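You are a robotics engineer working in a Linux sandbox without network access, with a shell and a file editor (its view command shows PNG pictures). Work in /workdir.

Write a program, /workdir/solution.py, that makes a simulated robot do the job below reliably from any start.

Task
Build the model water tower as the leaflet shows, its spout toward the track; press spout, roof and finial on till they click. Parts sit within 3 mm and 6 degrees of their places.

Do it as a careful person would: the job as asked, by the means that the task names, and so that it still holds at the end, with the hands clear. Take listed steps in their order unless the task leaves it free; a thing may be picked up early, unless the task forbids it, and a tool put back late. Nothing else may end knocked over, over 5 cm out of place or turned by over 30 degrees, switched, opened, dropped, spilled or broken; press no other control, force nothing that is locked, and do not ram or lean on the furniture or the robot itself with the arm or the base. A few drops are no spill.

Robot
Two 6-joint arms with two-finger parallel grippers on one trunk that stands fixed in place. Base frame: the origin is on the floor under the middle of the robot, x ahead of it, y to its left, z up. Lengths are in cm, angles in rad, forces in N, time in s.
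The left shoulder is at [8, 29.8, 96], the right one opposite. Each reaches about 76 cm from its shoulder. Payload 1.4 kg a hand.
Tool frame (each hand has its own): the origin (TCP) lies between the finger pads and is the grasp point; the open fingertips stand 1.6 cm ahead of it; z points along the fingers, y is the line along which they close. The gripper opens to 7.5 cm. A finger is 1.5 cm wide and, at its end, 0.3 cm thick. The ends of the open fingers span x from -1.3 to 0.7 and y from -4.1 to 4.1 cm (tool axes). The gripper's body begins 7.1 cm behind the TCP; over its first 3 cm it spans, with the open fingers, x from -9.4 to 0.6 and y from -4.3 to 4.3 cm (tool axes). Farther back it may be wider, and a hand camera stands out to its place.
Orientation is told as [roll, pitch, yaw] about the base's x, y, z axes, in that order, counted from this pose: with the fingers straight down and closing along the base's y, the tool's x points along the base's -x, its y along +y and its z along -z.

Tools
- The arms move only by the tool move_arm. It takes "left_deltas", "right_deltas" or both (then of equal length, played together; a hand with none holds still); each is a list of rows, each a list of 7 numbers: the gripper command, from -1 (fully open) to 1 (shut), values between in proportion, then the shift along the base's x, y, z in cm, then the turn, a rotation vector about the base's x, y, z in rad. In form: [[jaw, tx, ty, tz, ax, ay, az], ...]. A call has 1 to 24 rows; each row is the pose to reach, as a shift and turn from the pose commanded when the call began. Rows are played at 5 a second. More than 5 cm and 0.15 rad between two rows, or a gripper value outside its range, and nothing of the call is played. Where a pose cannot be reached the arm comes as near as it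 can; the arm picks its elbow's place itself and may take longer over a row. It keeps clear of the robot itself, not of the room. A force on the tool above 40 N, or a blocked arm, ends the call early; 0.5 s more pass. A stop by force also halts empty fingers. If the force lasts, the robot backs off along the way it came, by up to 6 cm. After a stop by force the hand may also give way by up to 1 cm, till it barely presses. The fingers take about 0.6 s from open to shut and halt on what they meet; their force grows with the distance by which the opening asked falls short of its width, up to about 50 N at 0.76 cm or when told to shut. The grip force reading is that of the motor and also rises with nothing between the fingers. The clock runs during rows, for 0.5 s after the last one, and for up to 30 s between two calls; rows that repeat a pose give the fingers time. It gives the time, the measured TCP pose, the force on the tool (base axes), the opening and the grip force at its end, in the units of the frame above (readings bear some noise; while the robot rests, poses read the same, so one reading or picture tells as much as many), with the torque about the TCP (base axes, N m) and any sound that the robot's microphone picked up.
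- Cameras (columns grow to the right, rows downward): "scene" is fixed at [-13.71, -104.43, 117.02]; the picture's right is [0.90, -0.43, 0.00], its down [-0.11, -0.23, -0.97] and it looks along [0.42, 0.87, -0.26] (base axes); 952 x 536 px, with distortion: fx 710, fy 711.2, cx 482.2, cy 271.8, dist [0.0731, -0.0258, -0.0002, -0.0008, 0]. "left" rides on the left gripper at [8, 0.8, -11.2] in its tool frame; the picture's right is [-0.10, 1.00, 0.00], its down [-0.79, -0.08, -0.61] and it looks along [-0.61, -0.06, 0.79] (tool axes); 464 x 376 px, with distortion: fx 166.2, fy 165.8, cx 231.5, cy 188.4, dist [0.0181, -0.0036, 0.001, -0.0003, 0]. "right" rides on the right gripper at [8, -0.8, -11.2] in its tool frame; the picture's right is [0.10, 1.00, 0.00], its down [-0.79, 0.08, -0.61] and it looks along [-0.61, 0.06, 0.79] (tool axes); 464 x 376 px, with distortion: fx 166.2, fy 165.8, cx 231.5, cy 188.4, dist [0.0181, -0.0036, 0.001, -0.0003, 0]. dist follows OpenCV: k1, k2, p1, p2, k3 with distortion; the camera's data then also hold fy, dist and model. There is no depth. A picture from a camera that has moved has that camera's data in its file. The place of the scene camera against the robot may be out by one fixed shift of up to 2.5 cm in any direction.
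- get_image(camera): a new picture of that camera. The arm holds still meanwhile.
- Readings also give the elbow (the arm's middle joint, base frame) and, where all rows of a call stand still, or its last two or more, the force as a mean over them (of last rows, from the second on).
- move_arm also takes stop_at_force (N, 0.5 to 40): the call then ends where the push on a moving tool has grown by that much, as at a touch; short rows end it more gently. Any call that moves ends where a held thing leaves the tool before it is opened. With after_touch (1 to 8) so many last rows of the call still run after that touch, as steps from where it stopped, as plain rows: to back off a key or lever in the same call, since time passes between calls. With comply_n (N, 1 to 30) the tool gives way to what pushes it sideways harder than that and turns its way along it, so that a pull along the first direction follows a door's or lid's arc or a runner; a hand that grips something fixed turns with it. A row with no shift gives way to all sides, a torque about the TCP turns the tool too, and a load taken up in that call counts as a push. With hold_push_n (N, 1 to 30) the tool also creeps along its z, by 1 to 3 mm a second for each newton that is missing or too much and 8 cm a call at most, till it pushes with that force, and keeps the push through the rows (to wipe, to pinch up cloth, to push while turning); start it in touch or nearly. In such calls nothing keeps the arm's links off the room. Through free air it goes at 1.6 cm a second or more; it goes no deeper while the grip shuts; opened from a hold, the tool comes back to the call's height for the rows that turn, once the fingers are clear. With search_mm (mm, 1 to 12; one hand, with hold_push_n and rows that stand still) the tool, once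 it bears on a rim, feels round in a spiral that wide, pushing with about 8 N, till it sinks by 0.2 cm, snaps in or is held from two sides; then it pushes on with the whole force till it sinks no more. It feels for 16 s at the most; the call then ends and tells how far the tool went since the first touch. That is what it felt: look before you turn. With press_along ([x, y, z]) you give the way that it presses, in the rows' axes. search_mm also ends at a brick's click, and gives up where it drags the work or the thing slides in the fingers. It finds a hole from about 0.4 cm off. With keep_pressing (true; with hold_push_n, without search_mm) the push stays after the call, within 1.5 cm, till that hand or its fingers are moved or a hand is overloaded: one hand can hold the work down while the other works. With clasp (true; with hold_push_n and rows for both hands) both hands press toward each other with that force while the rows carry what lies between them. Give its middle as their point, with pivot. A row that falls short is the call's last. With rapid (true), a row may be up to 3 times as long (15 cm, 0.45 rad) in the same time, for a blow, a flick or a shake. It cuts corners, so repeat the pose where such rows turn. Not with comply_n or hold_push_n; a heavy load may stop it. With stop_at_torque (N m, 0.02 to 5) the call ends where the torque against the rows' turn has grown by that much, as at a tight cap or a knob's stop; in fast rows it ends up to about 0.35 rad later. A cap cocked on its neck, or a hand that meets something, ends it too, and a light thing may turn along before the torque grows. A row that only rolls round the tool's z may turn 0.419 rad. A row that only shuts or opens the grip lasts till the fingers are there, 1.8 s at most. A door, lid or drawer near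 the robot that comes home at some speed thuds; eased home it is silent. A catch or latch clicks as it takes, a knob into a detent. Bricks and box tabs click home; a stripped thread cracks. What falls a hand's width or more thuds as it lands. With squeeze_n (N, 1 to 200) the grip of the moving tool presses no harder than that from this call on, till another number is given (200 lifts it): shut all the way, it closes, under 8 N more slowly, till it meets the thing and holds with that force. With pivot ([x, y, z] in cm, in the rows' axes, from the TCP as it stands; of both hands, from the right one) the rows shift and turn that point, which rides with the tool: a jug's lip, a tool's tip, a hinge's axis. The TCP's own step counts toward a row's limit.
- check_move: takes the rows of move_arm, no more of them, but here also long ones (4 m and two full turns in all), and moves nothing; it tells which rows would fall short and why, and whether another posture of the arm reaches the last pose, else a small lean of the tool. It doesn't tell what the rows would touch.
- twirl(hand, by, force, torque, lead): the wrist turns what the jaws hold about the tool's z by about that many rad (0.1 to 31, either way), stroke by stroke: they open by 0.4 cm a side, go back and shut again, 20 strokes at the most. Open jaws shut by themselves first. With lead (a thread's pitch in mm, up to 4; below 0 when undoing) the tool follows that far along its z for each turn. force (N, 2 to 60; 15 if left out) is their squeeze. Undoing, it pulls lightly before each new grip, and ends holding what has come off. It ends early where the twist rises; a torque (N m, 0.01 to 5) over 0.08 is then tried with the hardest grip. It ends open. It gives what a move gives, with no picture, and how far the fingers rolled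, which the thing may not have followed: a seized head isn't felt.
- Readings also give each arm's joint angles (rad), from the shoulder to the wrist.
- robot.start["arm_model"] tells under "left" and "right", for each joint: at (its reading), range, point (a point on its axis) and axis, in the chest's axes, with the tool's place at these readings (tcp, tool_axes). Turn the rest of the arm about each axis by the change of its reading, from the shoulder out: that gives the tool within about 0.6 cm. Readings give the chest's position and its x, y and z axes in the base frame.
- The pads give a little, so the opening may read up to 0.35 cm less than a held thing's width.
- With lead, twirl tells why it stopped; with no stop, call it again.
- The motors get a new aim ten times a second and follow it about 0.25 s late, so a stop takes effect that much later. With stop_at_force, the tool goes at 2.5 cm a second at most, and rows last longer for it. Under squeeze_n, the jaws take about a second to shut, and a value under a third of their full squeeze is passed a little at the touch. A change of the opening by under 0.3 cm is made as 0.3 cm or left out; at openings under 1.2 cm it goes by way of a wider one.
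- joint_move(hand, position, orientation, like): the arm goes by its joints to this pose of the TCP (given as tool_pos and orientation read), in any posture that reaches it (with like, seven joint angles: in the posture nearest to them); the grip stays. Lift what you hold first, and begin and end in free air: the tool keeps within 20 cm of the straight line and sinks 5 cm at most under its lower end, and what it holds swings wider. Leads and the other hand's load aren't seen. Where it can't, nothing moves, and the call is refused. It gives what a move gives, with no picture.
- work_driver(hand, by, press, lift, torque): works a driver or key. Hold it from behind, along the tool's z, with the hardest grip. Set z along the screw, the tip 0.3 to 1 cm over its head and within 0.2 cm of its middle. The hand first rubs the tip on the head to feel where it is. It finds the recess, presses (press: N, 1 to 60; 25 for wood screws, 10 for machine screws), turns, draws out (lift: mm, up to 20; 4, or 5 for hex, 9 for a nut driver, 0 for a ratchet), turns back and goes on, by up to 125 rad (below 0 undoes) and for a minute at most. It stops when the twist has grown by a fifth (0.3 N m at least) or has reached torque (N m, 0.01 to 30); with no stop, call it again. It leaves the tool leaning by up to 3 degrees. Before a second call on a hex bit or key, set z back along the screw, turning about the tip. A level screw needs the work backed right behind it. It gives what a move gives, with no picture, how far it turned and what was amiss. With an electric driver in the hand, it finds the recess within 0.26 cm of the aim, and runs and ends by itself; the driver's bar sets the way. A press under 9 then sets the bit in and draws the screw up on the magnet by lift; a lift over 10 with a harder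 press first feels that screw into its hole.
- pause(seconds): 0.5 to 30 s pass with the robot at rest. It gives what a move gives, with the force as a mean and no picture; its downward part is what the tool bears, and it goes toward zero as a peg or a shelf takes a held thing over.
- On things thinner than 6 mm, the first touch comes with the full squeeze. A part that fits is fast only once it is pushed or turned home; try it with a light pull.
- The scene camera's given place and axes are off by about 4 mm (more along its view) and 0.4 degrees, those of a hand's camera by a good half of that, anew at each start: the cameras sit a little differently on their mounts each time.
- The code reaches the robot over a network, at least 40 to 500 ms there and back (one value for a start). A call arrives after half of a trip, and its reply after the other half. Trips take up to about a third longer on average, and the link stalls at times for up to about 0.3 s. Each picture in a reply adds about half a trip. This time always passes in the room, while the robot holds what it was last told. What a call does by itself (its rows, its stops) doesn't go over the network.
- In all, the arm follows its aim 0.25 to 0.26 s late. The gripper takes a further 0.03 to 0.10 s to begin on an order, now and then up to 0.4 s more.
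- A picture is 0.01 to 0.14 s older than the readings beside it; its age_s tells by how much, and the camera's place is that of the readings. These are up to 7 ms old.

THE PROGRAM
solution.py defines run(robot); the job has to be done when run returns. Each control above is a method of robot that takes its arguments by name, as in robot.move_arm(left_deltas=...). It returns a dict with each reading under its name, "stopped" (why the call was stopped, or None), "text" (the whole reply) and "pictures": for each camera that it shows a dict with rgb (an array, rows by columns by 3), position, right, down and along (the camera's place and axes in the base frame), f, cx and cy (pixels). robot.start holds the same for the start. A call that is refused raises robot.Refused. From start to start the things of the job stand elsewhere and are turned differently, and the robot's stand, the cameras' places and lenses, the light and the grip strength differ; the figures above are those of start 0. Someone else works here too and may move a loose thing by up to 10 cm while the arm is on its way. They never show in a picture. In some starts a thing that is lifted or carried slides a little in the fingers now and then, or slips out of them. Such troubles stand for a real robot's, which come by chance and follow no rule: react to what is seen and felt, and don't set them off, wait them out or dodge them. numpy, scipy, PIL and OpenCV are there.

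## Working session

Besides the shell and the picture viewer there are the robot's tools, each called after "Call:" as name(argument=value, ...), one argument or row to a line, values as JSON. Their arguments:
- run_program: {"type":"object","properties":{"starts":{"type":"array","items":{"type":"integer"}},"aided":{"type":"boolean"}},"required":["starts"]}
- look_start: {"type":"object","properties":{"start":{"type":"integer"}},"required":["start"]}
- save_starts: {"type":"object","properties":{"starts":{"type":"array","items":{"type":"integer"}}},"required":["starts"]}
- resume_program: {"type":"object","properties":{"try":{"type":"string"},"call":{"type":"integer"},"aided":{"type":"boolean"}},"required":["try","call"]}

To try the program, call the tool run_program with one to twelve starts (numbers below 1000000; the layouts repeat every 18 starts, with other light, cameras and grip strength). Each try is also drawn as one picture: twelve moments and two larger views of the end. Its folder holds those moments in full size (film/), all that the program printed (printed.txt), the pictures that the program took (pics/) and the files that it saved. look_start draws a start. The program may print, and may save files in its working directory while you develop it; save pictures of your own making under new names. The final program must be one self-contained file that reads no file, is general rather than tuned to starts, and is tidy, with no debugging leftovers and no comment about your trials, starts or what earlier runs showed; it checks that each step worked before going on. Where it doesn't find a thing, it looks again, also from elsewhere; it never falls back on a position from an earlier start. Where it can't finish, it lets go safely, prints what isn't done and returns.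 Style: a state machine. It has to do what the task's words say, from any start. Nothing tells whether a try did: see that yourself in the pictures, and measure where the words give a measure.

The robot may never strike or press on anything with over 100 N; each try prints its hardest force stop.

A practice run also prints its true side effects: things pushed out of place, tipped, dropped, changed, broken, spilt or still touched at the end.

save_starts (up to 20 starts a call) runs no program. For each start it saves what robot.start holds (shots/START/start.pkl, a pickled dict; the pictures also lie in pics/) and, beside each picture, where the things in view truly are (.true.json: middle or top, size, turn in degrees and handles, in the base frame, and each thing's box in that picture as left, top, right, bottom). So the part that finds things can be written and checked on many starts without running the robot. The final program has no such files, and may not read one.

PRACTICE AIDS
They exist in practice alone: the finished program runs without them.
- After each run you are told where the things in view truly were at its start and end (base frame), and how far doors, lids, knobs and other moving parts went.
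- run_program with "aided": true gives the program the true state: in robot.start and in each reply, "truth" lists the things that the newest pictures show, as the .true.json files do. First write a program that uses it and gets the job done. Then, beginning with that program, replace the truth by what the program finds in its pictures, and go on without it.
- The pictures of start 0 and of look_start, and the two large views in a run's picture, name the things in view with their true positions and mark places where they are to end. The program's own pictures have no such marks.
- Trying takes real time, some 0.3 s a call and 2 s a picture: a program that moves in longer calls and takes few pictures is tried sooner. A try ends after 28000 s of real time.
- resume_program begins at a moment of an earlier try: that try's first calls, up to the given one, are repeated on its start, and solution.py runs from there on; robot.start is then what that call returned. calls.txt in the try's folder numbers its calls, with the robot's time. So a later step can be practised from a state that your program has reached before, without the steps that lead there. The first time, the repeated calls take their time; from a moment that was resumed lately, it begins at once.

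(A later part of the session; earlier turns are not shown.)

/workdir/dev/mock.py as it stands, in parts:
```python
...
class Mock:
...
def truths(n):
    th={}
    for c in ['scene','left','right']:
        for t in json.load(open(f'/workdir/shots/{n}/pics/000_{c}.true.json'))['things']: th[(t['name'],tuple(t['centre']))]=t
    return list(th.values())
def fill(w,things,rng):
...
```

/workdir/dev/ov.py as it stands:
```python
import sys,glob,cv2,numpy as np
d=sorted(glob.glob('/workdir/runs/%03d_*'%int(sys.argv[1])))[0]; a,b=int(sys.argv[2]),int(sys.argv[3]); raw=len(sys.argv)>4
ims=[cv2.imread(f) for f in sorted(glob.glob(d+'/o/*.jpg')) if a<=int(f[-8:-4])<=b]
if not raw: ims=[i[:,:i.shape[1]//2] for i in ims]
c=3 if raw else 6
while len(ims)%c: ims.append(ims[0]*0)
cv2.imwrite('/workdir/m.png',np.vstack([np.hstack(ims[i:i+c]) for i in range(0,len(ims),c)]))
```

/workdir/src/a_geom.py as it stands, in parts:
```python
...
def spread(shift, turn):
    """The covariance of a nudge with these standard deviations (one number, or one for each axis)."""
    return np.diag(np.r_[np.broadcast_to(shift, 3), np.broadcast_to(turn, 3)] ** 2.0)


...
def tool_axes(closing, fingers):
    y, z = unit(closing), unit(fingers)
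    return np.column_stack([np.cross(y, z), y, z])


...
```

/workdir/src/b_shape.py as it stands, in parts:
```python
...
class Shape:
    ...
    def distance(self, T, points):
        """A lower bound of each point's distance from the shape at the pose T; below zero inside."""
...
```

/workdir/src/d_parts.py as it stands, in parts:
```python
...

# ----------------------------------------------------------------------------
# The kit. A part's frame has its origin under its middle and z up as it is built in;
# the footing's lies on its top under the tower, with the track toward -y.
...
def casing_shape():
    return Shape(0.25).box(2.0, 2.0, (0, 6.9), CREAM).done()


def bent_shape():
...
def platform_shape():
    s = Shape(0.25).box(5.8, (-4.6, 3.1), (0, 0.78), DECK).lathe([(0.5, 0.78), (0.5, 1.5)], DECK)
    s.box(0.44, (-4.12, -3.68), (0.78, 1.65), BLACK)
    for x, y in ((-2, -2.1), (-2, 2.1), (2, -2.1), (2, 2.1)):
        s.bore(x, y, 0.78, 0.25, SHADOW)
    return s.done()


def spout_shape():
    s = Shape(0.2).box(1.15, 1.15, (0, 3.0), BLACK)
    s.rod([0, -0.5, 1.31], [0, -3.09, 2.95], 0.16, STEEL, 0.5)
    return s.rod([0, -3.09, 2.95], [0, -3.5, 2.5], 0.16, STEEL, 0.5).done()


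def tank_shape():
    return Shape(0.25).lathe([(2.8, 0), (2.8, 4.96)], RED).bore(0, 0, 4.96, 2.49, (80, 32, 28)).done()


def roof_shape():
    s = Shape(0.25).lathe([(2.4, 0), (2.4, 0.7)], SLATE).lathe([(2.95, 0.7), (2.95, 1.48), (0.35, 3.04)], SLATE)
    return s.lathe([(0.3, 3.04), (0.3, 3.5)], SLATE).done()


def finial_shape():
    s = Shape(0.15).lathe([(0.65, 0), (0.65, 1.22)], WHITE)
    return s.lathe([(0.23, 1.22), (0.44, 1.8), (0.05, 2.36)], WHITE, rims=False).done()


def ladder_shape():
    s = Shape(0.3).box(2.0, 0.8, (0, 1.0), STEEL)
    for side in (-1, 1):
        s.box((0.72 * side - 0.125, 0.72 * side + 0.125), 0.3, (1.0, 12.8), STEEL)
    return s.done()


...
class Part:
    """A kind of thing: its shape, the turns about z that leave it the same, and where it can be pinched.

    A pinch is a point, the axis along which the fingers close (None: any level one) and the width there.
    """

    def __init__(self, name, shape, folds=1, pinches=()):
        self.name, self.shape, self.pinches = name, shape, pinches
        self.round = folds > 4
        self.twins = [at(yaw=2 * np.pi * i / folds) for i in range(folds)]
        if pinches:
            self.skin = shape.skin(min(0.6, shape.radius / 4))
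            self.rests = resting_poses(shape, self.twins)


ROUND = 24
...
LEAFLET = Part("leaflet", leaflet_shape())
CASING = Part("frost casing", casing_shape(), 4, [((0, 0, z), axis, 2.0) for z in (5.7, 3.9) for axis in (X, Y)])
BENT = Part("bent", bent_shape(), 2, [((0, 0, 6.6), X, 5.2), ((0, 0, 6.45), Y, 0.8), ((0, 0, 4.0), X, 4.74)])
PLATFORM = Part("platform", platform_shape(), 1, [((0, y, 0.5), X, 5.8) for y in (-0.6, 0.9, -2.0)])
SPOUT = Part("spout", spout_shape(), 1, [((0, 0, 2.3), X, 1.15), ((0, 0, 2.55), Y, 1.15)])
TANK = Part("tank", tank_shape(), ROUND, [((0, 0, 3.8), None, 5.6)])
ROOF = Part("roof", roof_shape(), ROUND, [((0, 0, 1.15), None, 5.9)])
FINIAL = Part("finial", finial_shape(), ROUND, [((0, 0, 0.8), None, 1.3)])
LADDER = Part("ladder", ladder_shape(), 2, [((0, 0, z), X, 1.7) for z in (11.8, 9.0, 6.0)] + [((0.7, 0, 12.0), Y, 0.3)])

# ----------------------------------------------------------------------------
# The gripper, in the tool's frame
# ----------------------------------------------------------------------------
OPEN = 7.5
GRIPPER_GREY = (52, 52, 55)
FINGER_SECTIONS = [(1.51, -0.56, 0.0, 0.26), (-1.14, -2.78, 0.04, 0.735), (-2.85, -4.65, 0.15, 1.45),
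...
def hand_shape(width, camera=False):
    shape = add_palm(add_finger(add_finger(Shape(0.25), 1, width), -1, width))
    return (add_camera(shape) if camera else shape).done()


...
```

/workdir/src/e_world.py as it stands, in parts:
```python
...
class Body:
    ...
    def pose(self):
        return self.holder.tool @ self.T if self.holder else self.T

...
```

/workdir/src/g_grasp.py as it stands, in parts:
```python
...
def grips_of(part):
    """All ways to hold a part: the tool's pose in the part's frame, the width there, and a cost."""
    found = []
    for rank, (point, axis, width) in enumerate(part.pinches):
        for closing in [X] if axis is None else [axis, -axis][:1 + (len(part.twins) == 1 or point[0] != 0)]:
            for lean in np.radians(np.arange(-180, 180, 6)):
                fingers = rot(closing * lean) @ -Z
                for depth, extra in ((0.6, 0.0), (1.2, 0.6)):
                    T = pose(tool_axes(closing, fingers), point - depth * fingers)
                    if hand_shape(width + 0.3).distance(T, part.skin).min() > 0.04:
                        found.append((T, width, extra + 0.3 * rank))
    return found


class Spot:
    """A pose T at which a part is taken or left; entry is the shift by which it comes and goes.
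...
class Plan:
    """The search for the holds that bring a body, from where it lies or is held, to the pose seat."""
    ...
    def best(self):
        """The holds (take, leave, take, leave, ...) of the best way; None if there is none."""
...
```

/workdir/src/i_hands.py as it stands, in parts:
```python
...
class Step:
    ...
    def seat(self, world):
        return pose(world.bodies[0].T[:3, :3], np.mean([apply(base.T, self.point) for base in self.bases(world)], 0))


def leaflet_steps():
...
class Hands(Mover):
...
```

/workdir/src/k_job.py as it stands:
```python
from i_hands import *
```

View /workdir/m.png

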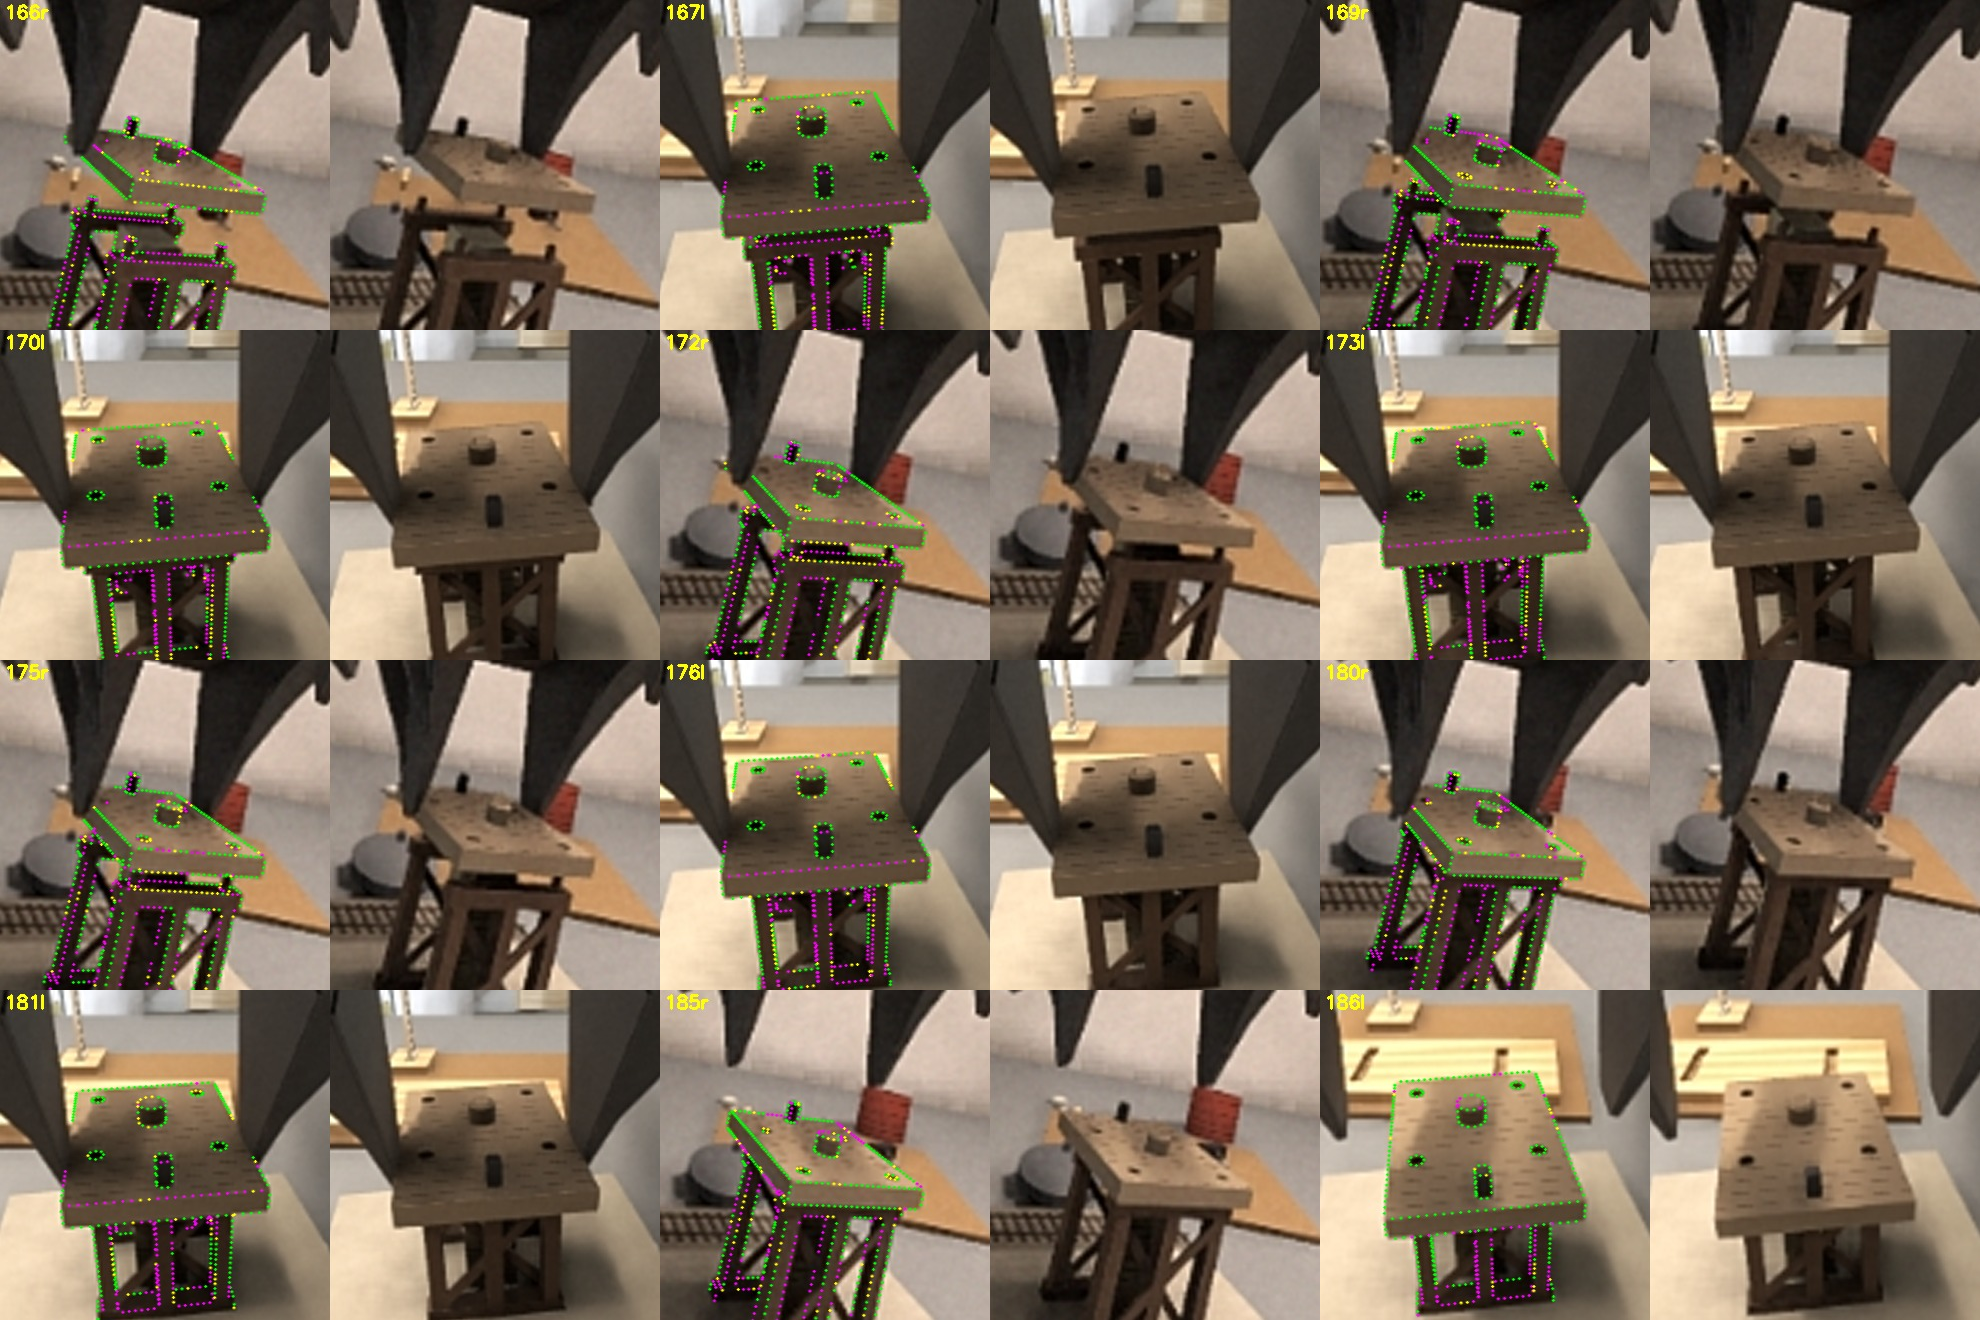

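```bash
cd /workdir && python - <<'EOF'
import re
p='src/d_parts.py'; s=open(p).read()
a=s.index('CASING = Part('); b=s.index('# ----------------------------------------------------------------------------\n# The gripper')
s=s[:a]+'''CASING = Part("frost casing", casing_shape(), 4,
              [((0, 0, z), axis, 2.0, cost) for z, cost in ((5.7, 0), (3.9, 0.5)) for axis in (X, Y)])
BENT = Part("bent", bent_shape(), 2, [((0, 0, 6.6), X, 5.2, 0), ((0, 0, 6.45), Y, 0.8, 0.3), ((0, 0, 4.0), X, 4.74, 0.6)])
PLATFORM = Part("platform", platform_shape(), 1,
                [((0, y, 0.5), X, 5.8, cost) for y, cost in ((-0.6, 0), (0.9, 0.3), (-2.0, 0.3))]
                + [((0, 0, 1.25), rot(Z * turn) @ X, 1.0, 1.0) for turn in np.arange(6) * np.pi / 6])
SPOUT = Part("spout", spout_shape(), 1, [((0, 0, 2.3), X, 1.15, 0), ((0, 0, 2.55), Y, 1.15, 0.3), ((0, 0, 1.5), Z, 3.0, 0.5)])
TANK = Part("tank", tank_shape(), ROUND, [((0, 0, 3.8), None, 5.6, 0)])
ROOF = Part("roof", roof_shape(), ROUND, [((0, 0, 1.15), None, 5.9, 0)])
FINIAL = Part("finial", finial_shape(), ROUND, [((0, 0, 0.8), None, 1.3, 0)])
LADDER = Part("ladder", ladder_shape(), 2, [((0, 0, z), X, 1.7, cost) for z, cost in ((12.2, 0), (9.0, 0.1), (5.0, 0.3))]
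              + [((0.6, 0, z), Y, 0.3, 1.0) for z in (12.2, 9.5, 5.0)])

'''+s[b:]
s=s.replace("A pinch is a point, the axis along which the fingers close (None: any level one) and the width there.","A pinch is a point, the axis along which the fingers close (None: any level one), the width there and a cost.")
open(p,'w').write(s)
p='src/g_grasp.py'; s=open(p).read()
a=s.index('    for rank, (point, axis, width)'); b=s.index('    return found\n\n\nclass Spot')
s=s[:a]+'''    for point, axis, width, cost in part.pinches:
        for closing in [X] if axis is None else [axis, -axis][:1 + (len(part.twins) == 1 or point[0] != 0)]:
            for lean in np.radians(np.arange(-180, 180, 6)):
                fingers = rot(closing * lean) @ (X if closing[2] else -Z)
                for depth, extra in ((0.6, 0.0), (1.2, 0.6), (1.45, 1.8))[:3 - part.round]:
                    T = pose(tool_axes(closing, fingers), point - depth * fingers)
                    if hand_shape(width + 0.3).distance(T, part.skin).min() > 0.04:
                        found.append((T, width, cost + extra))
'''+s[b:]
open(p,'w').write(s)
EOF
cat > dev/t19.py <<'EOF'
from mock import *
from k_job import *
if len(sys.argv)<2:
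  for p in (CASING,BENT,PLATFORM,SPOUT,TANK,ROOF,FINIAL,LADDER):
    print(p.name,len(grips_of(p)),[(T[2,:3].round(2).tolist(),round(np.degrees(m))) for T,m in p.rests])
for n in map(int,sys.argv[1:]):
    w=Hands(Mock(n)); fill(w,truths(n),np.random.default_rng(n)); out=[]
    for st in leaflet_steps():
        b=next(b for b in w.bodies if b.part is st.part and b.base is None); t=time.process_time()
        S=st.seat(w)
        if b.T is not None:
            p=Plan(w,b,S,S[:3,:3]@st.entry); h=p.best()
            out.append('%s:%s %.1f %.0fs'%(b.name[-6:],'NONE' if h is None else ''.join(x.arm.name[0] for x in h[::2]),p.cost,time.process_time()-t))
        w.put(b,S,spread(.1,.01)); b.base=w.bodies[0]
    print(n,' | '.join(out),flush=True)
EOF
cd dev; export OMP_NUM_THREADS=1; python t19.py; (timeout 500 python t19.py 0 1 2 3 4 5 6 7 8 > /tmp/a.txt 2>&1 &  timeout 500 python t19.py 9 10 11 12 13 14 15 16 17 > /tmp/b.txt 2>&1; wait); cat /tmp/a.txt /tmp/b.txt
```

```text
frost casing 704 [([0.0, 1.0, 0.0], 45), ([0.0, 0.0, 1.0], 16), ([-0.0, 0.0, -1.0], 16)]
bent 383 [([0.0, 1.0, 0.0], 83), ([-1.0, 0.0, 0.0], 7), ([0.0, 0.0, 1.0], 5)]
platform 1365 [([0.0, 0.0, 1.0], 81), ([0.0, -0.04, -1.0], 21), ([1.0, 0.0, 0.0], 7), ([-1.0, 0.0, 0.0], 7), ([0.0, -1.0, 0.0], 5), ([0.0, 1.0, 0.0], 5)]
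spout 860 [([0.0, -1.0, 0.0], 29), ([0.0, 0.65, 0.76], 18), ([-0.0, -0.02, -1.0], 17), ([1.0, 0.0, 0.0], 15), ([-1.0, 0.0, 0.0], 14), ([0.0, 0.0, 1.0], 5)]
tank 120 [([-0.0, 0.0, -1.0], 49), ([0.0, 0.0, 1.0], 47), ([-0.98, 0.2, 0.0], 11)]
roof 120 [([0.0, 0.0, 1.0], 64), ([-0.0, 0.0, -1.0], 7), ([0.56, -0.83, 0.0], 7), ([-0.6, -0.12, -0.79], 7)]
finial 120 [([0.0, 0.0, 1.0], 33), ([0.2, 0.98, 0.0], 11)]
ladder 1256 [([-0.0, 1.0, -0.02], 76), ([-1.0, 0.0, -0.01], 14), ([0.0, 0.0, 1.0], 3)]
0 casing:rr 6.4 2s | bent:l 0.1 0s | bent:l 0.5 0s | atform:l 1.8 1s | spout:lr 11.6 27s | tank:l 0.2 0s | roof:l 0.5 0s | finial:l 3.2 0s | ladder:l 7.4 5s
1 casing:r 0.1 0s | bent:l 0.3 0s | bent:r 0.1 0s | atform:l 1.6 0s | spout:NONE inf 0s | tank:l 0.2 0s | roof:l 0.8 1s | finial:l 3.2 0s | ladder:r 1.5 0s
2 casing:r 0.0 0s | bent:r 0.0 0s | bent:r 0.0 0s | atform:l 2.2 0s | spout:lr 12.3 14s | tank:l 0.1 0s | roof:r 0.6 1s | ladder:r 0.6 0s
3 casing:r 0.0 0s | bent:r 0.0 0s | bent:r 0.0 0s | atform:l 2.9 0s | spout:ll 11.0 4s | tank:l 0.1 0s | roof:l 0.1 0s | finial:l 3.9 0s | ladder:r 1.6 0s
4 casing:r 0.0 0s | bent:r 0.0 0s | bent:r 0.0 0s | atform:l 1.3 0s | spout:lrr 15.9 4s | tank:l 0.1 0s | roof:r 0.5 1s | finial:r 2.2 0s | ladder:r 0.3 0s
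5 casing:r 3.4 0s | bent:l 0.1 0s | bent:l 0.5 0s | atform:l 1.7 0s | spout:lr 10.7 6s | tank:l 0.1 0s | roof:l 0.5 0s | finial:NONE inf 0s | ladder:r 1.5 0s
6 casing:r 0.3 0s | bent:r 0.2 0s | bent:r 0.5 0s | atform:l 1.6 0s | spout:l 5.2 0s | tank:l 0.0 0s | roof:l 0.7 0s | finial:l 3.3 0s | ladder:rl 8.0 1s
7 casing:r 0.0 0s | bent:r 0.0 0s | bent:r 0.0 0s | atform:l 1.8 0s | spout:ll 10.7 2s | tank:l 0.0 0s | roof:l 0.6 0s | finial:ll 14.2 5s | ladder:r 0.9 0s
8 casing:rr 6.7 2s | bent:r 0.1 0s | bent:r 0.2 0s | atform:l 1.6 0s | spout:lr 12.2 15s | tank:l 0.0 0s | roof:l 0.6 1s | finial:l 3.5 0s | ladder:l 6.5 3s
9 casing:r 1.1 0s | bent:r 0.3 0s | bent:r 0.1 0s | atform:l 2.9 1s | spout:rrr 18.3 21s | tank:l 0.1 0s | roof:l 1.3 1s | finial:lr 12.0 3s | ladder:r 1.5 0s
10 casing:r 0.2 0s | bent:r 0.1 0s | bent:r 0.3 0s | atform:l 2.3 0s | spout:lrrr 24.7 15s | tank:l 0.2 0s | roof:l 0.7 0s | finial:l 3.2 0s | ladder:rl 12.0 11s
11 casing:r 0.1 0s | bent:r 0.1 0s | bent:r 0.1 0s | atform:l 1.7 0s | spout:l 3.2 0s | tank:l 0.0 0s | roof:l 0.6 1s | finial:lr 12.0 5s | ladder:l 5.8 1s
12 casing:r 0.4 0s | bent:r 0.1 0s | bent:r 0.3 0s | atform:r 3.5 0s | spout:l 3.5 0s | tank:l 0.5 0s | roof:l 0.8 0s | finial:l 3.2 0s | ladder:rl 12.0 13s
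13 casing:r 0.1 0s | bent:r 0.0 0s | bent:r 0.1 0s | atform:l 1.6 0s | spout:ll 11.7 16s | tank:l 0.0 0s | roof:l 0.7 0s | finial:l 1.6 1s | ladder:r 3.0 0s
14 casing:rr 6.7 2s | bent:r 0.2 0s | bent:r 0.5 0s | atform:r 2.4 0s | spout:NONE inf 0s | tank:l 0.1 0s | roof:l 1.1 0s | finial:l 3.2 0s | ladder:l 6.5 4s
15 casing:rl 4.8 1s | bent:r 1.0 0s | bent:r 1.1 0s | atform:l 3.3 0s | spout:l 3.5 0s | tank:l 0.6 0s | roof:l 1.1 0s | finial:l 3.2 0s | ladder:rr 11.6 11s
16 casing:l 2.2 0s | bent:r 0.0 0s | bent:r 0.1 0s | atform:l 1.6 0s | spout:lrl 18.7 13s | tank:l 0.0 0s | roof:l 0.6 1s | finial:l 4.3 0s | ladder:r 2.3 0s
17 casing:r 0.0 0s | bent:l 0.0 0s | bent:r 0.0 0s | atform:l 0.9 0s | spout:lrrl 25.0 12s | tank:l 0.0 0s | roof:l 0.6 0s | finial:ll 13.5 3s | ladder:r 1.7 1s
```

Call:
resume_program(
  try="012_start4",
  call=186,
  aided=true,
)

```text
start 4: the program ran to its end; ended at 822 s after 352 calls; force stops 0; side effects: none; picture: runs/014_start4/film.png
truly, at the start (base frame, cm): water tower footing middle [31.5, -9.4, 73.0], turned -167.0 degrees; frost casing middle [43.3, -34.7, 76.1], turned -96.0 degrees; trestle bent middle [32.4, -28.9, 76.6], turned -88.0 degrees; trestle bent middle [42.4, -28.4, 76.6], turned -88.0 degrees; tank platform middle [41.0, 25.0, 73.7], turned -25.0 degrees; water tank middle [49.3, 25.1, 74.8], turned 83.0 degrees; tower ladder middle [42.8, -38.4, 79.2], turned -88.0 degrees; water spout middle [47.2, 15.8, 73.2], turned -86.0 degrees; tank roof middle [30.8, 4.9, 74.2], turned 4.0 degrees; roof finial middle [31.7, 24.3, 73.2], turned 54.0 degrees; tank parts rack middle [41.2, 13.8, 72.8], turned -98.0 degrees; trestle parts rack middle [37.6, -33.1, 72.8], turned -88.0 degrees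; water tower leaflet middle [69.0, -7.2, 85.3], turned -86.0 degrees
truly, at the end (base frame, cm): water tower footing middle [31.5, -9.4, 73.0], turned -167.0 degrees; frost casing middle [31.9, -11.2, 76.7], turned -167.0 degrees; trestle bent middle [31.4, -9.2, 77.0], turned 13.0 degrees; trestle bent middle [32.3, -13.3, 77.0], turned 13.0 degrees; tank platform middle [31.7, -10.5, 81.0], turned -168.0 degrees; water tank middle [31.9, -11.3, 83.5], turned -40.0 degrees; tower ladder middle [32.7, -14.8, 79.6], turned -167.0 degrees; water spout middle [30.8, -5.8, 82.7], turned -171.0 degrees; tank roof middle [31.9, -11.3, 87.2], turned 92.0 degrees; roof finial middle [31.9, -11.3, 89.5], turned 82.0 degrees; tank parts rack middle [41.2, 13.8, 72.8], turned -97.0 degrees; trestle parts rack middle [37.6, -33.1, 72.8], turned -88.0 degrees; water tower leaflet middle [69.0, -7.2, 85.3], turned -86.0 degrees
     home 0.8 sunk 0.58 [1.2 0.7 3.7]
     home 1.05 sunk 0.64 [-4.5  1.3  5.5]
     home 1.3 sunk 0.67 [-1.8  1.1  5.4]
   #492 look r roof[ok m0.63 n68 s15] finial[ok m0.82 n21 s2]
   #493 look l roof[ok m0.69 n27 s3] finial[ok m0.72 n10 s1]
  pressed [ 0.026  0.036 -0.08   0.055 -0.033 -0.004]
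   #497 look r roof[ok m0.66 n82 s3] finial[ok m0.74 n36 s3]
   #498 look l roof[ok m0.66 n46 s2] finial[ok m0.87 n24 s1]
  released [ 0.005  0.026 -0.007  0.011 -0.002  0.002]
== checkpoint 498 fitted
===== 8 ladder at call 498
plan [('right', array([ 42.9, -38.4,  85.7]), array([-0.1 , -0.01, -0.99]), np.float64(3.4)), ('right', array([ 32.8, -14.9,  86. ]), array([-0.02,  0.1 , -0.99]), np.float64(3.4))] 0.5522477503509681
   #501 look r ladder[ok m0.49 n87 s0]
   #503 look r ladder[ok m0.55 n101 s1]
   #505 look r ladder[ok m0.65 n101 s1]
  grasp error [ 0.04   0.024  0.008  0.002  0.001 -0.004]
  shut 1.62 1.7 [0.1 0.  0.6]
  shut 1.55 1.7 [-0.3  0.2  1. ]
   #509 look r ladder[ok m0.55 n105 s1]
== checkpoint 509 held
plan [('right', array([ 42.9, -38.5,  87.9]), array([-0.11, -0.02, -0.99]), None), ('right', array([ 32.7, -14.9,  86. ]), array([-0.03,  0.1 , -0.99]), np.float64(3.25))] 0.5548518119774349
   #515 look l footing[ok m0.73 n252 s16] ladder[ok m0.51 n119 s7]
   #516 look r footing[ok m0.80 n142 s2] ladder[ok m0.51 n79 s1]
   #518 look l footing[ok m0.71 n254 s14] ladder[ok m0.53 n49 s2]
   #519 look r footing[ok m0.77 n179 s6] ladder[ok m0.58 n21 s1]
   #521 look l footing[ok m0.70 n254 s12] ladder[ok m0.47 n40 s1]
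   #522 look r footing[ok m0.77 n186 s2] ladder[ok m0.60 n16 s0]
   #524 look l footing[ok m0.71 n254 s10] ladder[ok m0.44 n40 s0]
   #525 look r footing[ok m0.79 n189 s2] ladder[ok m0.53 n21 s0]
  hover 0 [ 0.005 -0.207  1.085 -0.008 -0.002  0.003]
   #527 look l footing[ok m0.70 n253 s10] ladder[ok m0.50 n39 s1]
   #528 look r footing[ok m0.79 n179 s1] ladder[ok m0.57 n15 s0]
  hover 1 [ 0.041  0.007  1.045 -0.     0.002 -0.002]
     over 0.15 sunk 0.11 [0.9 0.3 1.6]
     over 0.4 sunk 0.33 [0.8 0.7 1.2]
     home 0.3 sunk 0.78 [ 1.9 -1.5 10.5]
   #532 look l footing[ok m0.72 n254 s9] ladder[ok m0.55 n36 s1]
   #533 look r footing[ok m0.78 n171 s2] ladder[BAD m0.32 n12 s0]
  pressed [-0.046 -0.063  0.048 -0.008  0.001 -0.005]
   #537 look l footing[ok m0.71 n251 s8] ladder[ok m0.67 n41 s9]
   #538 look r footing[ok m0.80 n196 s3] ladder[BAD m0.20 n19 s3]
  released [-0.688 -0.201  0.081 -0.047  0.081  0.342]
== checkpoint 538 fitted
```

```bash
cd /workdir && grep -v ' look ' runs/014_start4/printed.txt | cut -c1-330 | head -170; ls runs/014_start4; python -c "
import cv2,numpy as np
cv2.imwrite('m.png',np.vstack([cv2.imread('runs/014_start4/under_%s.png'%n) for n in ('spout','tank','roof','finia')]))"
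```

```text
===== 4 spout at call 186
plan [('left', array([46.8, 17.3, 74.6]), array([-0.01, -0.  , -1.  ]), np.float64(4.7)), ('left', array([39.6,  9.8, 74.6]), array([-0., -0., -1.]), np.float64(4.7)), ('right', array([40.5,  8.1, 74.3]), array([-0.29,  0.51, -0.81]), np.float64(2.8499999999999996)), ('right', array([39.9,  8.4, 75.6]), array([-0.07,  0.89, -0.4
  grasp error [ 0.017  0.022 -0.042 -0.004 -0.005 -0.001]
  shut 2.96 3.0 [ 1.6 -0.2  0.2]
  shut 2.91 3.0 [-1.3 -0.5 -0.2]
== checkpoint 197 held
== checkpoint 209 shown
plan [('left', array([35.1, 10.1, 94.2]), array([ 0.48,  0.08, -0.87]), None), ('left', array([40. ,  8.3, 74.5]), array([-0.02, -0.03, -1.  ]), np.float64(4.61)), ('right', array([41. ,  6.6, 74.3]), array([-0.29,  0.51, -0.81]), np.float64(2.8499999999999996)), ('right', array([40.4,  6.9, 75.5]), array([-0.07,  0.89, -0.45]),
  lowering [-0.072  0.037  0.13 ] [-0.5  0.4  0.4] [-0.089  0.018  0.171 -0.002  0.001  0.004]
== checkpoint 219 set down
plan [('right', array([40.8,  6.7, 74.5]), array([-0.27,  0.5 , -0.83]), np.float64(2.8499999999999996)), ('right', array([40.4,  6.4, 75.5]), array([-0.07,  0.89, -0.45]), np.float64(2.8499999999999996)), ('right', array([40.3,  7.7, 75.3]), array([ 0.25,  0.14, -0.96]), np.float64(2.8499999999999996)), ('right', array([31.2, -
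  grasp error [ 0.061  0.174 -0.083  0.012 -0.003 -0.008]
  grasp error [ 0.065  0.115 -0.109  0.003 -0.007 -0.004]
  grasp error [ 0.102  0.032 -0.146  0.    -0.004  0.001]
  shut 1.09 1.15 [2.8 1.7 0.1]
  shut 1.06 1.15 [0.7 0.7 1.8]
== checkpoint 234 held
== checkpoint 248 shown
plan [('right', array([41.3,  2. , 93.4]), array([ 0.38,  0.48, -0.79]), None), ('right', array([38.7,  8.9, 75.9]), array([ 0.72,  0.43, -0.54]), np.float64(2.74)), ('left', array([39.7,  9.5, 75.5]), array([ 0.05, -0.09, -0.99]), np.float64(2.8499999999999996)), ('left', array([31.1, -7.3, 83.9]), array([ 0.02, -0.1 , -0.99]),
  lowering [-0.062 -0.021 -0.045] [-0.7 -1.1  1.2] [-0.026  0.071  0.184 -0.004 -0.    -0.   ]
  lowering [-0.032 -0.011  0.005] [-1.1 -0.9  1.6] [ 0.004  0.081  0.113 -0.003  0.     0.001]
  lowering [-0.002  0.009  0.105] [-1.6 -1.4  3.4] [ 0.034  0.101  0.093 -0.001 -0.     0.001]
  lowering [0.028 0.089 0.215] [-1.2 -1.7  3.2] [ 0.065  0.181  0.082  0.001 -0.003 -0.002]
== checkpoint 260 set down
plan [('left', array([39.6,  9.9, 75.5]), array([ 0.02, -0.12, -0.99]), np.float64(2.8499999999999996)), ('left', array([31.1, -7.3, 83.9]), array([ 0.02, -0.1 , -0.99]), np.float64(2.8499999999999996))] 0.014978370917953116
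  grasp error [-0.057 -0.025 -0.055 -0.003  0.006 -0.001]
  shut 1.1 1.15 [-0.3  1.4  1.6]
  shut 1.07 1.15 [-2.1  0.9  1.9]
== checkpoint 272 held
== checkpoint 285 shown
plan [('left', array([39.1,  5.5, 93.4]), array([ 0.15, -0.94, -0.3 ]), None), ('left', array([31.1, -7.3, 83.9]), array([ 0.03, -0.11, -0.99]), np.float64(2.77))] 0.007360430194653794
  hover 0 [-0.091 -0.021  1.173 -0.001  0.001  0.   ]
  hover 1 [-0.097  0.006  1.041 -0.001  0.001  0.001]
  hover 2 [-0.012  0.009  1.153 -0.001  0.001 -0.002]
     over 0.15 sunk 0.05 [-0.4  1.8  1.3]
     over 0.4 sunk 0.35 [-0.1  0.5  0.2]
     home 0.3 sunk 0.96 [ 3.1 -5.2  7. ]
     home 0.55 sunk 0.99 [ 0.9 -1.5  9.8]
     home 0.8 sunk 1.09 [ 0.3 -0.4 12.7]
     home 1.05 sunk 1.13 [-0.7  1.8 12.1]
     home 1.3 sunk 1.17 [-1.1  2.5 14.9]
  pressed [-0.021 -0.091  0.149  0.001  0.002 -0.006]
  released [ 0.005 -0.095  0.167  0.022 -0.053 -0.014]
== checkpoint 319 fitted
===== 5 tank at call 319
plan [('left', array([49.5, 25.3, 76.8]), array([ 0.02,  0.09, -1.  ]), np.float64(7.3)), ('left', array([ 31.9, -11.1,  85.4]), array([ 0.17, -0.11, -0.98]), np.float64(7.3))] 0.03052294087270748
  grasp error [ 0.014  0.012  0.022  0.002 -0.002 -0.001]
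  shut 5.52 5.6 [-1.7 -0.7  0.3]
  shut 5.47 5.6 [-0.1 -0.3  2.1]
== checkpoint 331 held
== checkpoint 347 shown
plan [('left', array([39.1,  7. , 93.9]), array([ 0.14, -0.97, -0.21]), None), ('left', array([ 31.9, -11.1,  85.4]), array([ 0.14, -0.15, -0.98]), np.float64(7.17))] 0.02524391003048718
  hover 0 [-0.01  -0.059  0.952  0.003  0.003  0.   ]
     over 0.15 sunk 0.18 [-0.8 -0.3  0.3]
     over 0.4 sunk 0.42 [-0.3  0.2  1.2]
     home 0.3 sunk 0.73 [ 2.3 -3.1  6.9]
  pressed [-0.028 -0.044  0.06   0.002  0.004  0.   ]
  released [-0.062  0.011  0.041  0.002 -0.     0.002]
== checkpoint 372 fitted
===== 6 roof at call 372
plan [('right', array([30.9,  4.9, 74.8]), array([-0.02,  0.13, -0.99]), 7.5), ('right', array([ 32. , -11.1,  87.7]), array([ 0.09, -0.06, -0.99]), 7.5)] 0.6168741973022672
  grasp error [-0.086  0.027  0.001  0.002  0.002 -0.002]
  shut 5.74 5.9 [1.9 1.  2. ]
  shut 5.7 5.9 [2.2 1.9 2. ]
== checkpoint 384 held
== checkpoint 402 shown
plan [('right', array([ 38.5, -12.9,  92.6]), array([ 0.64,  0.56, -0.53]), None), ('right', array([ 31.8, -11.1,  87.5]), array([ 0.08, -0.04, -1.  ]), np.float64(7.4))] 0.005071741104855599
  hover 0 [ 0.059 -0.081  1.101  0.001 -0.001  0.006]
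  hover 1 [-0.014 -0.019  1.027  0.    -0.003  0.   ]
     over 0.15 sunk 0.14 [-0.3  0.1  0.6]
     over 0.4 sunk 0.41 [0.  0.  2.1]
     home 0.3 sunk 0.63 [-2.8  1.5 10.7]
     home 0.55 sunk 0.70 [-2.2  1.3 15.6]
   #424 TEXT heard: snap
     home 0.8 sunk 0.84 [-3.7  0.5 20.3]
     home 1.05 sunk 0.88 [-5.4 -0.1 22.5]
     home 1.3 sunk 1.00 [-4.9  0.7 25.5]
  pressed [-0.191  0.945  0.016  0.021  0.002 -0.002]
  released [ 0.057 -0.052  0.064  0.002 -0.007 -0.002]
== checkpoint 433 fitted
===== 7 finial at call 433
plan [('left', array([31.9, 24.8, 74.4]), array([ 0.13, -0.47, -0.87]), np.float64(3.0)), ('left', array([ 32.6, -10.2,  89.7]), array([-0.49, -0.77, -0.41]), np.float64(3.0))] 3.3908064389732955
  grasp error [-0.013 -0.076  0.025  0.001  0.001 -0.005]
  shut 1.23 1.3 [-1.5 -0.9  3. ]
  shut 1.18 1.3 [2.  0.2 1.1]
== checkpoint 443 held
== checkpoint 457 shown
plan [('left', array([41.3, 12.7, 94.7]), array([ 0.67, -0.54, -0.51]), None), ('left', array([ 32.4, -10.4,  89.6]), array([-0.5 , -0.78, -0.39]), np.float64(2.88))] 2.140443142174003
  hover 0 [-0.019  0.012  0.762  0.002 -0.005  0.001]
     over 0.15 sunk -0.05 [-1.4  0.7  2. ]
     over 0.4 sunk -0.00 [-5.4  2.1  4.7]
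     over 0.7 sunk 0.03 [-3.2  1.2  4.9]
  hover 1 [ 0.079 -0.044  0.69   0.008 -0.007  0.006]
     over 0.15 sunk -0.06 [ 0.5 -1.1  1.2]
     over 0.4 sunk 0.02 [-0.6  0.3  2.2]
     over 0.7 sunk 0.06 [-2.4  1.5  3. ]
  hover 2 [-0.024  0.037  0.95   0.01  -0.011 -0.005]
     over 0.15 sunk 0.02 [ 0.4 -0.4  1.6]
     over 0.4 sunk 0.38 [-6.   1.6  1.7]
     home 0.3 sunk 0.53 [-2.3  0.7  3.5]
     home 0.55 sunk 0.53 [ 4.2 -0.9  1.5]
     home 0.8 sunk 0.58 [1.2 0.7 3.7]
     home 1.05 sunk 0.64 [-4.5  1.3  5.5]
     home 1.3 sunk 0.67 [-1.8  1.1  5.4]
  pressed [ 0.026  0.036 -0.08   0.055 -0.033 -0.004]
  released [ 0.005  0.026 -0.007  0.011 -0.002  0.002]
== checkpoint 498 fitted
===== 8 ladder at call 498
plan [('right', array([ 42.9, -38.4,  85.7]), array([-0.1 , -0.01, -0.99]), np.float64(3.4)), ('right', array([ 32.8, -14.9,  86. ]), array([-0.02,  0.1 , -0.99]), np.float64(3.4))] 0.5522477503509681
  grasp error [ 0.04   0.024  0.008  0.002  0.001 -0.004]
  shut 1.62 1.7 [0.1 0.  0.6]
  shut 1.55 1.7 [-0.3  0.2  1. ]
== checkpoint 509 held
plan [('right', array([ 42.9, -38.5,  87.9]), array([-0.11, -0.02, -0.99]), None), ('right', array([ 32.7, -14.9,  86. ]), array([-0.03,  0.1 , -0.99]), np.float64(3.25))] 0.5548518119774349
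  hover 0 [ 0.005 -0.207  1.085 -0.008 -0.002  0.003]
  hover 1 [ 0.041  0.007  1.045 -0.     0.002 -0.002]
     over 0.15 sunk 0.11 [0.9 0.3 1.6]
     over 0.4 sunk 0.33 [0.8 0.7 1.2]
     home 0.3 sunk 0.78 [ 1.9 -1.5 10.5]
  pressed [-0.046 -0.063  0.048 -0.008  0.001 -0.005]
  released [-0.688 -0.201  0.081 -0.047  0.081  0.342]
== checkpoint 538 fitted
calls.txt
ck0197.pkl
ck0209.pkl
ck0219.pkl
ck0234.pkl
ck0248.pkl
ck0260.pkl
ck0272.pkl
ck0285.pkl
ck0319.pkl
ck0331.pkl
ck0347.pkl
ck0372.pkl
ck0384.pkl
ck0402.pkl
ck0433.pkl
ck0443.pkl
ck0457.pkl
ck0498.pkl
ck0509.pkl
ck0538.pkl
film
film.png
o
pics
printed.txt
solution.py
under_finia.png
under_roof.png
under_spout.png
under_tank.png
views.pkl
```

View /workdir/m.png

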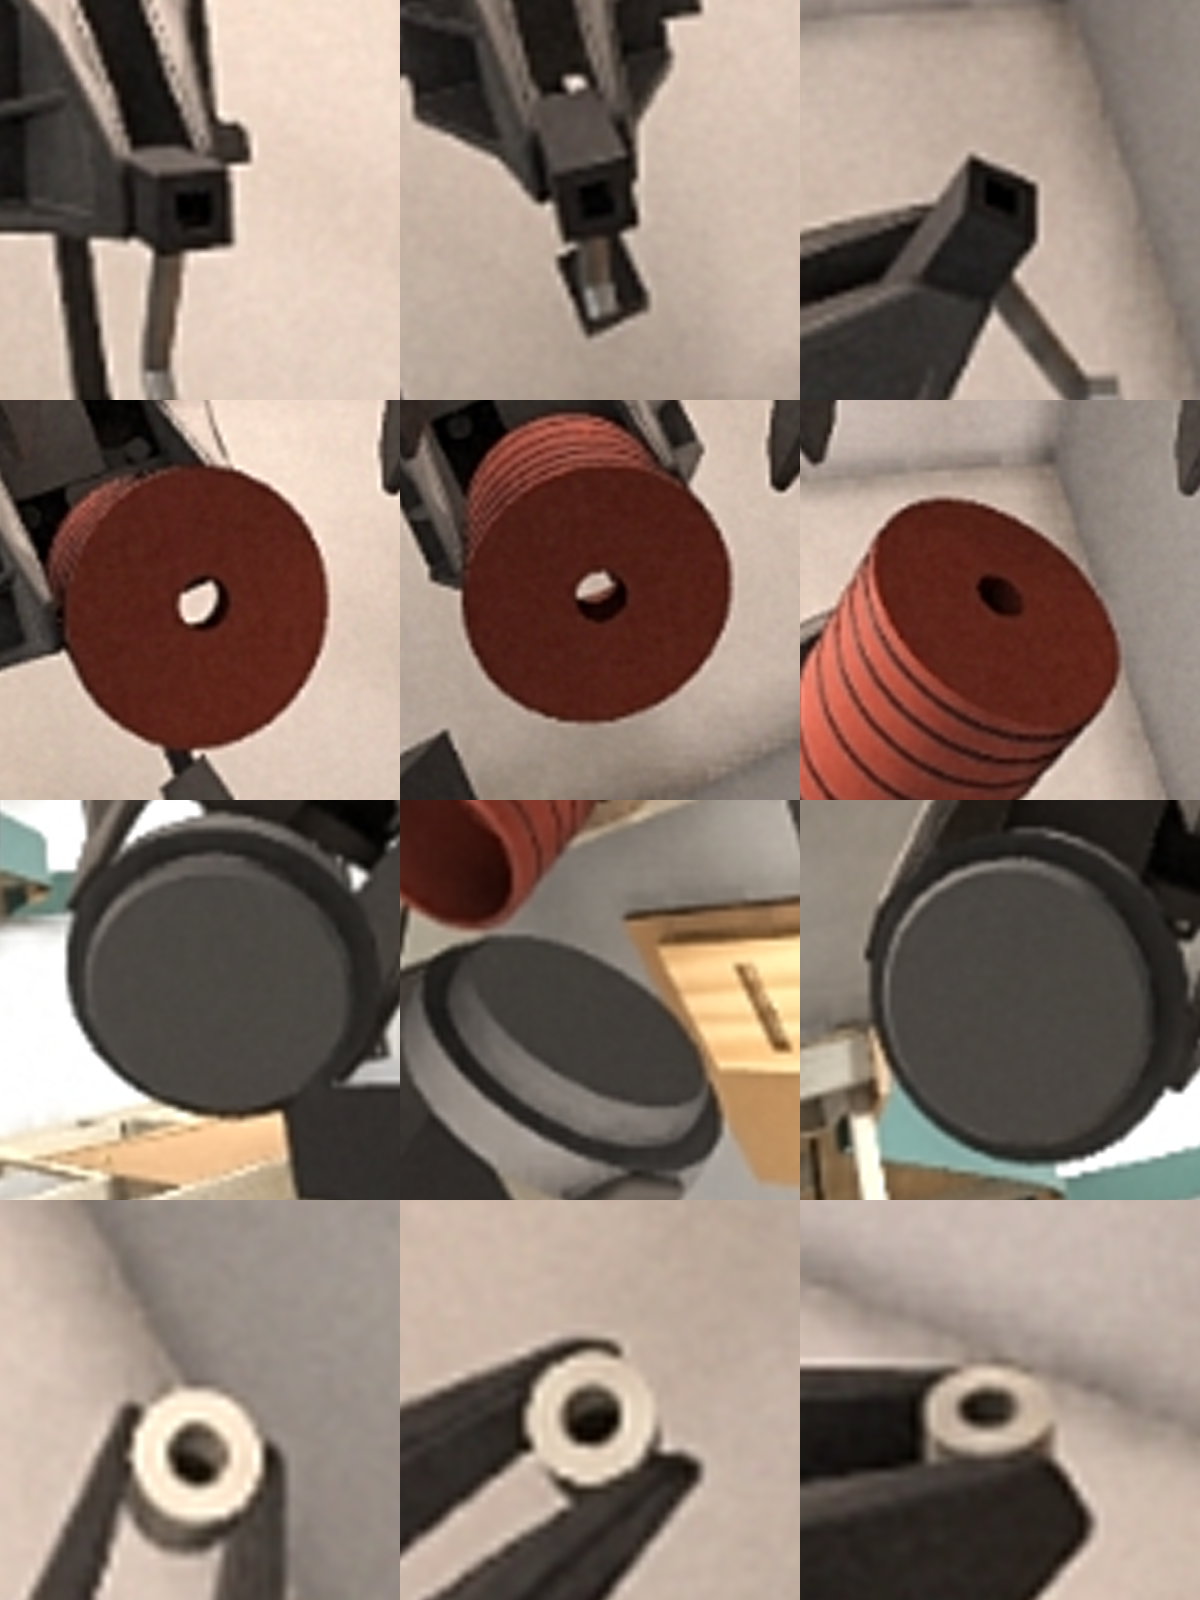

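View /workdir/runs/014_start4/film.png

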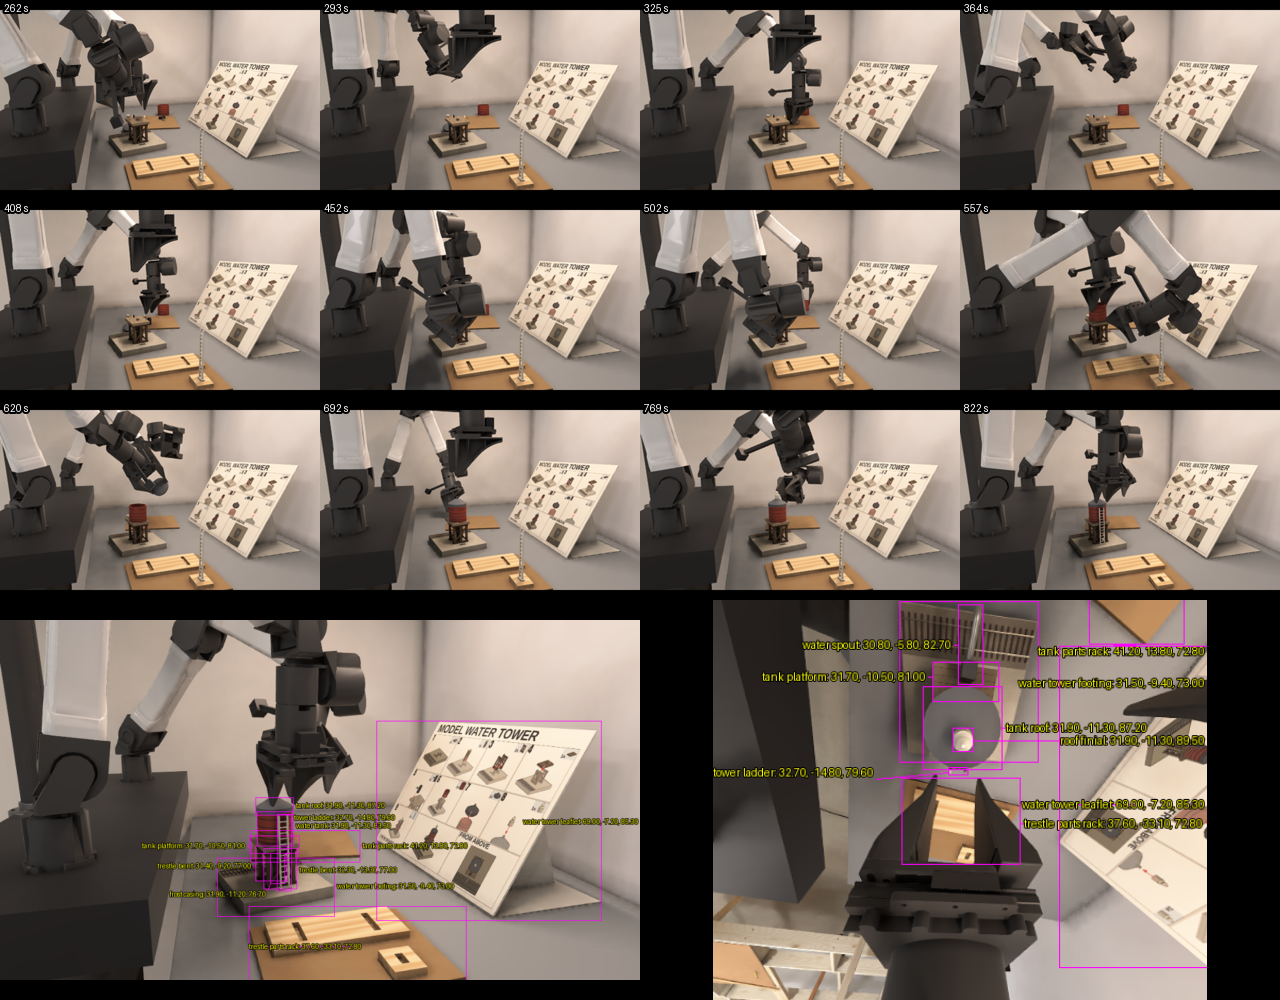

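```bash
cd /workdir && head -5 runs/014_start4/calls.txt | cut -c1-300; sed -n '300,320p' runs/014_start4/calls.txt | cut -c1-250; tail -2 runs/014_start4/calls.txt | cut -c1-250; python dev/ov.py 14 286 319 raw
```

```text
1 0.2 s get_image
2 0.6 s get_image
3 2.0 s move_arm
4 2.3 s get_image
5 4.4 s move_arm
300 463.0 s move_arm
301 463.3 s get_image
302 463.8 s get_image
303 466.0 s move_arm
304 466.3 s get_image
305 466.8 s get_image
306 468.2 s move_arm
307 469.4 s move_arm
308 470.6 s move_arm
309 471.8 s move_arm
310 473.0 s move_arm
311 474.2 s move_arm
312 475.4 s move_arm
313 475.6 s get_image
314 476.1 s get_image
315 477.6 s move_arm
316 479.6 s move_arm
317 481.8 s move_arm
318 482.1 s get_image
319 482.6 s get_image
320 483.9 s move_arm
537 821.3 s get_image
538 821.8 s get_image
```

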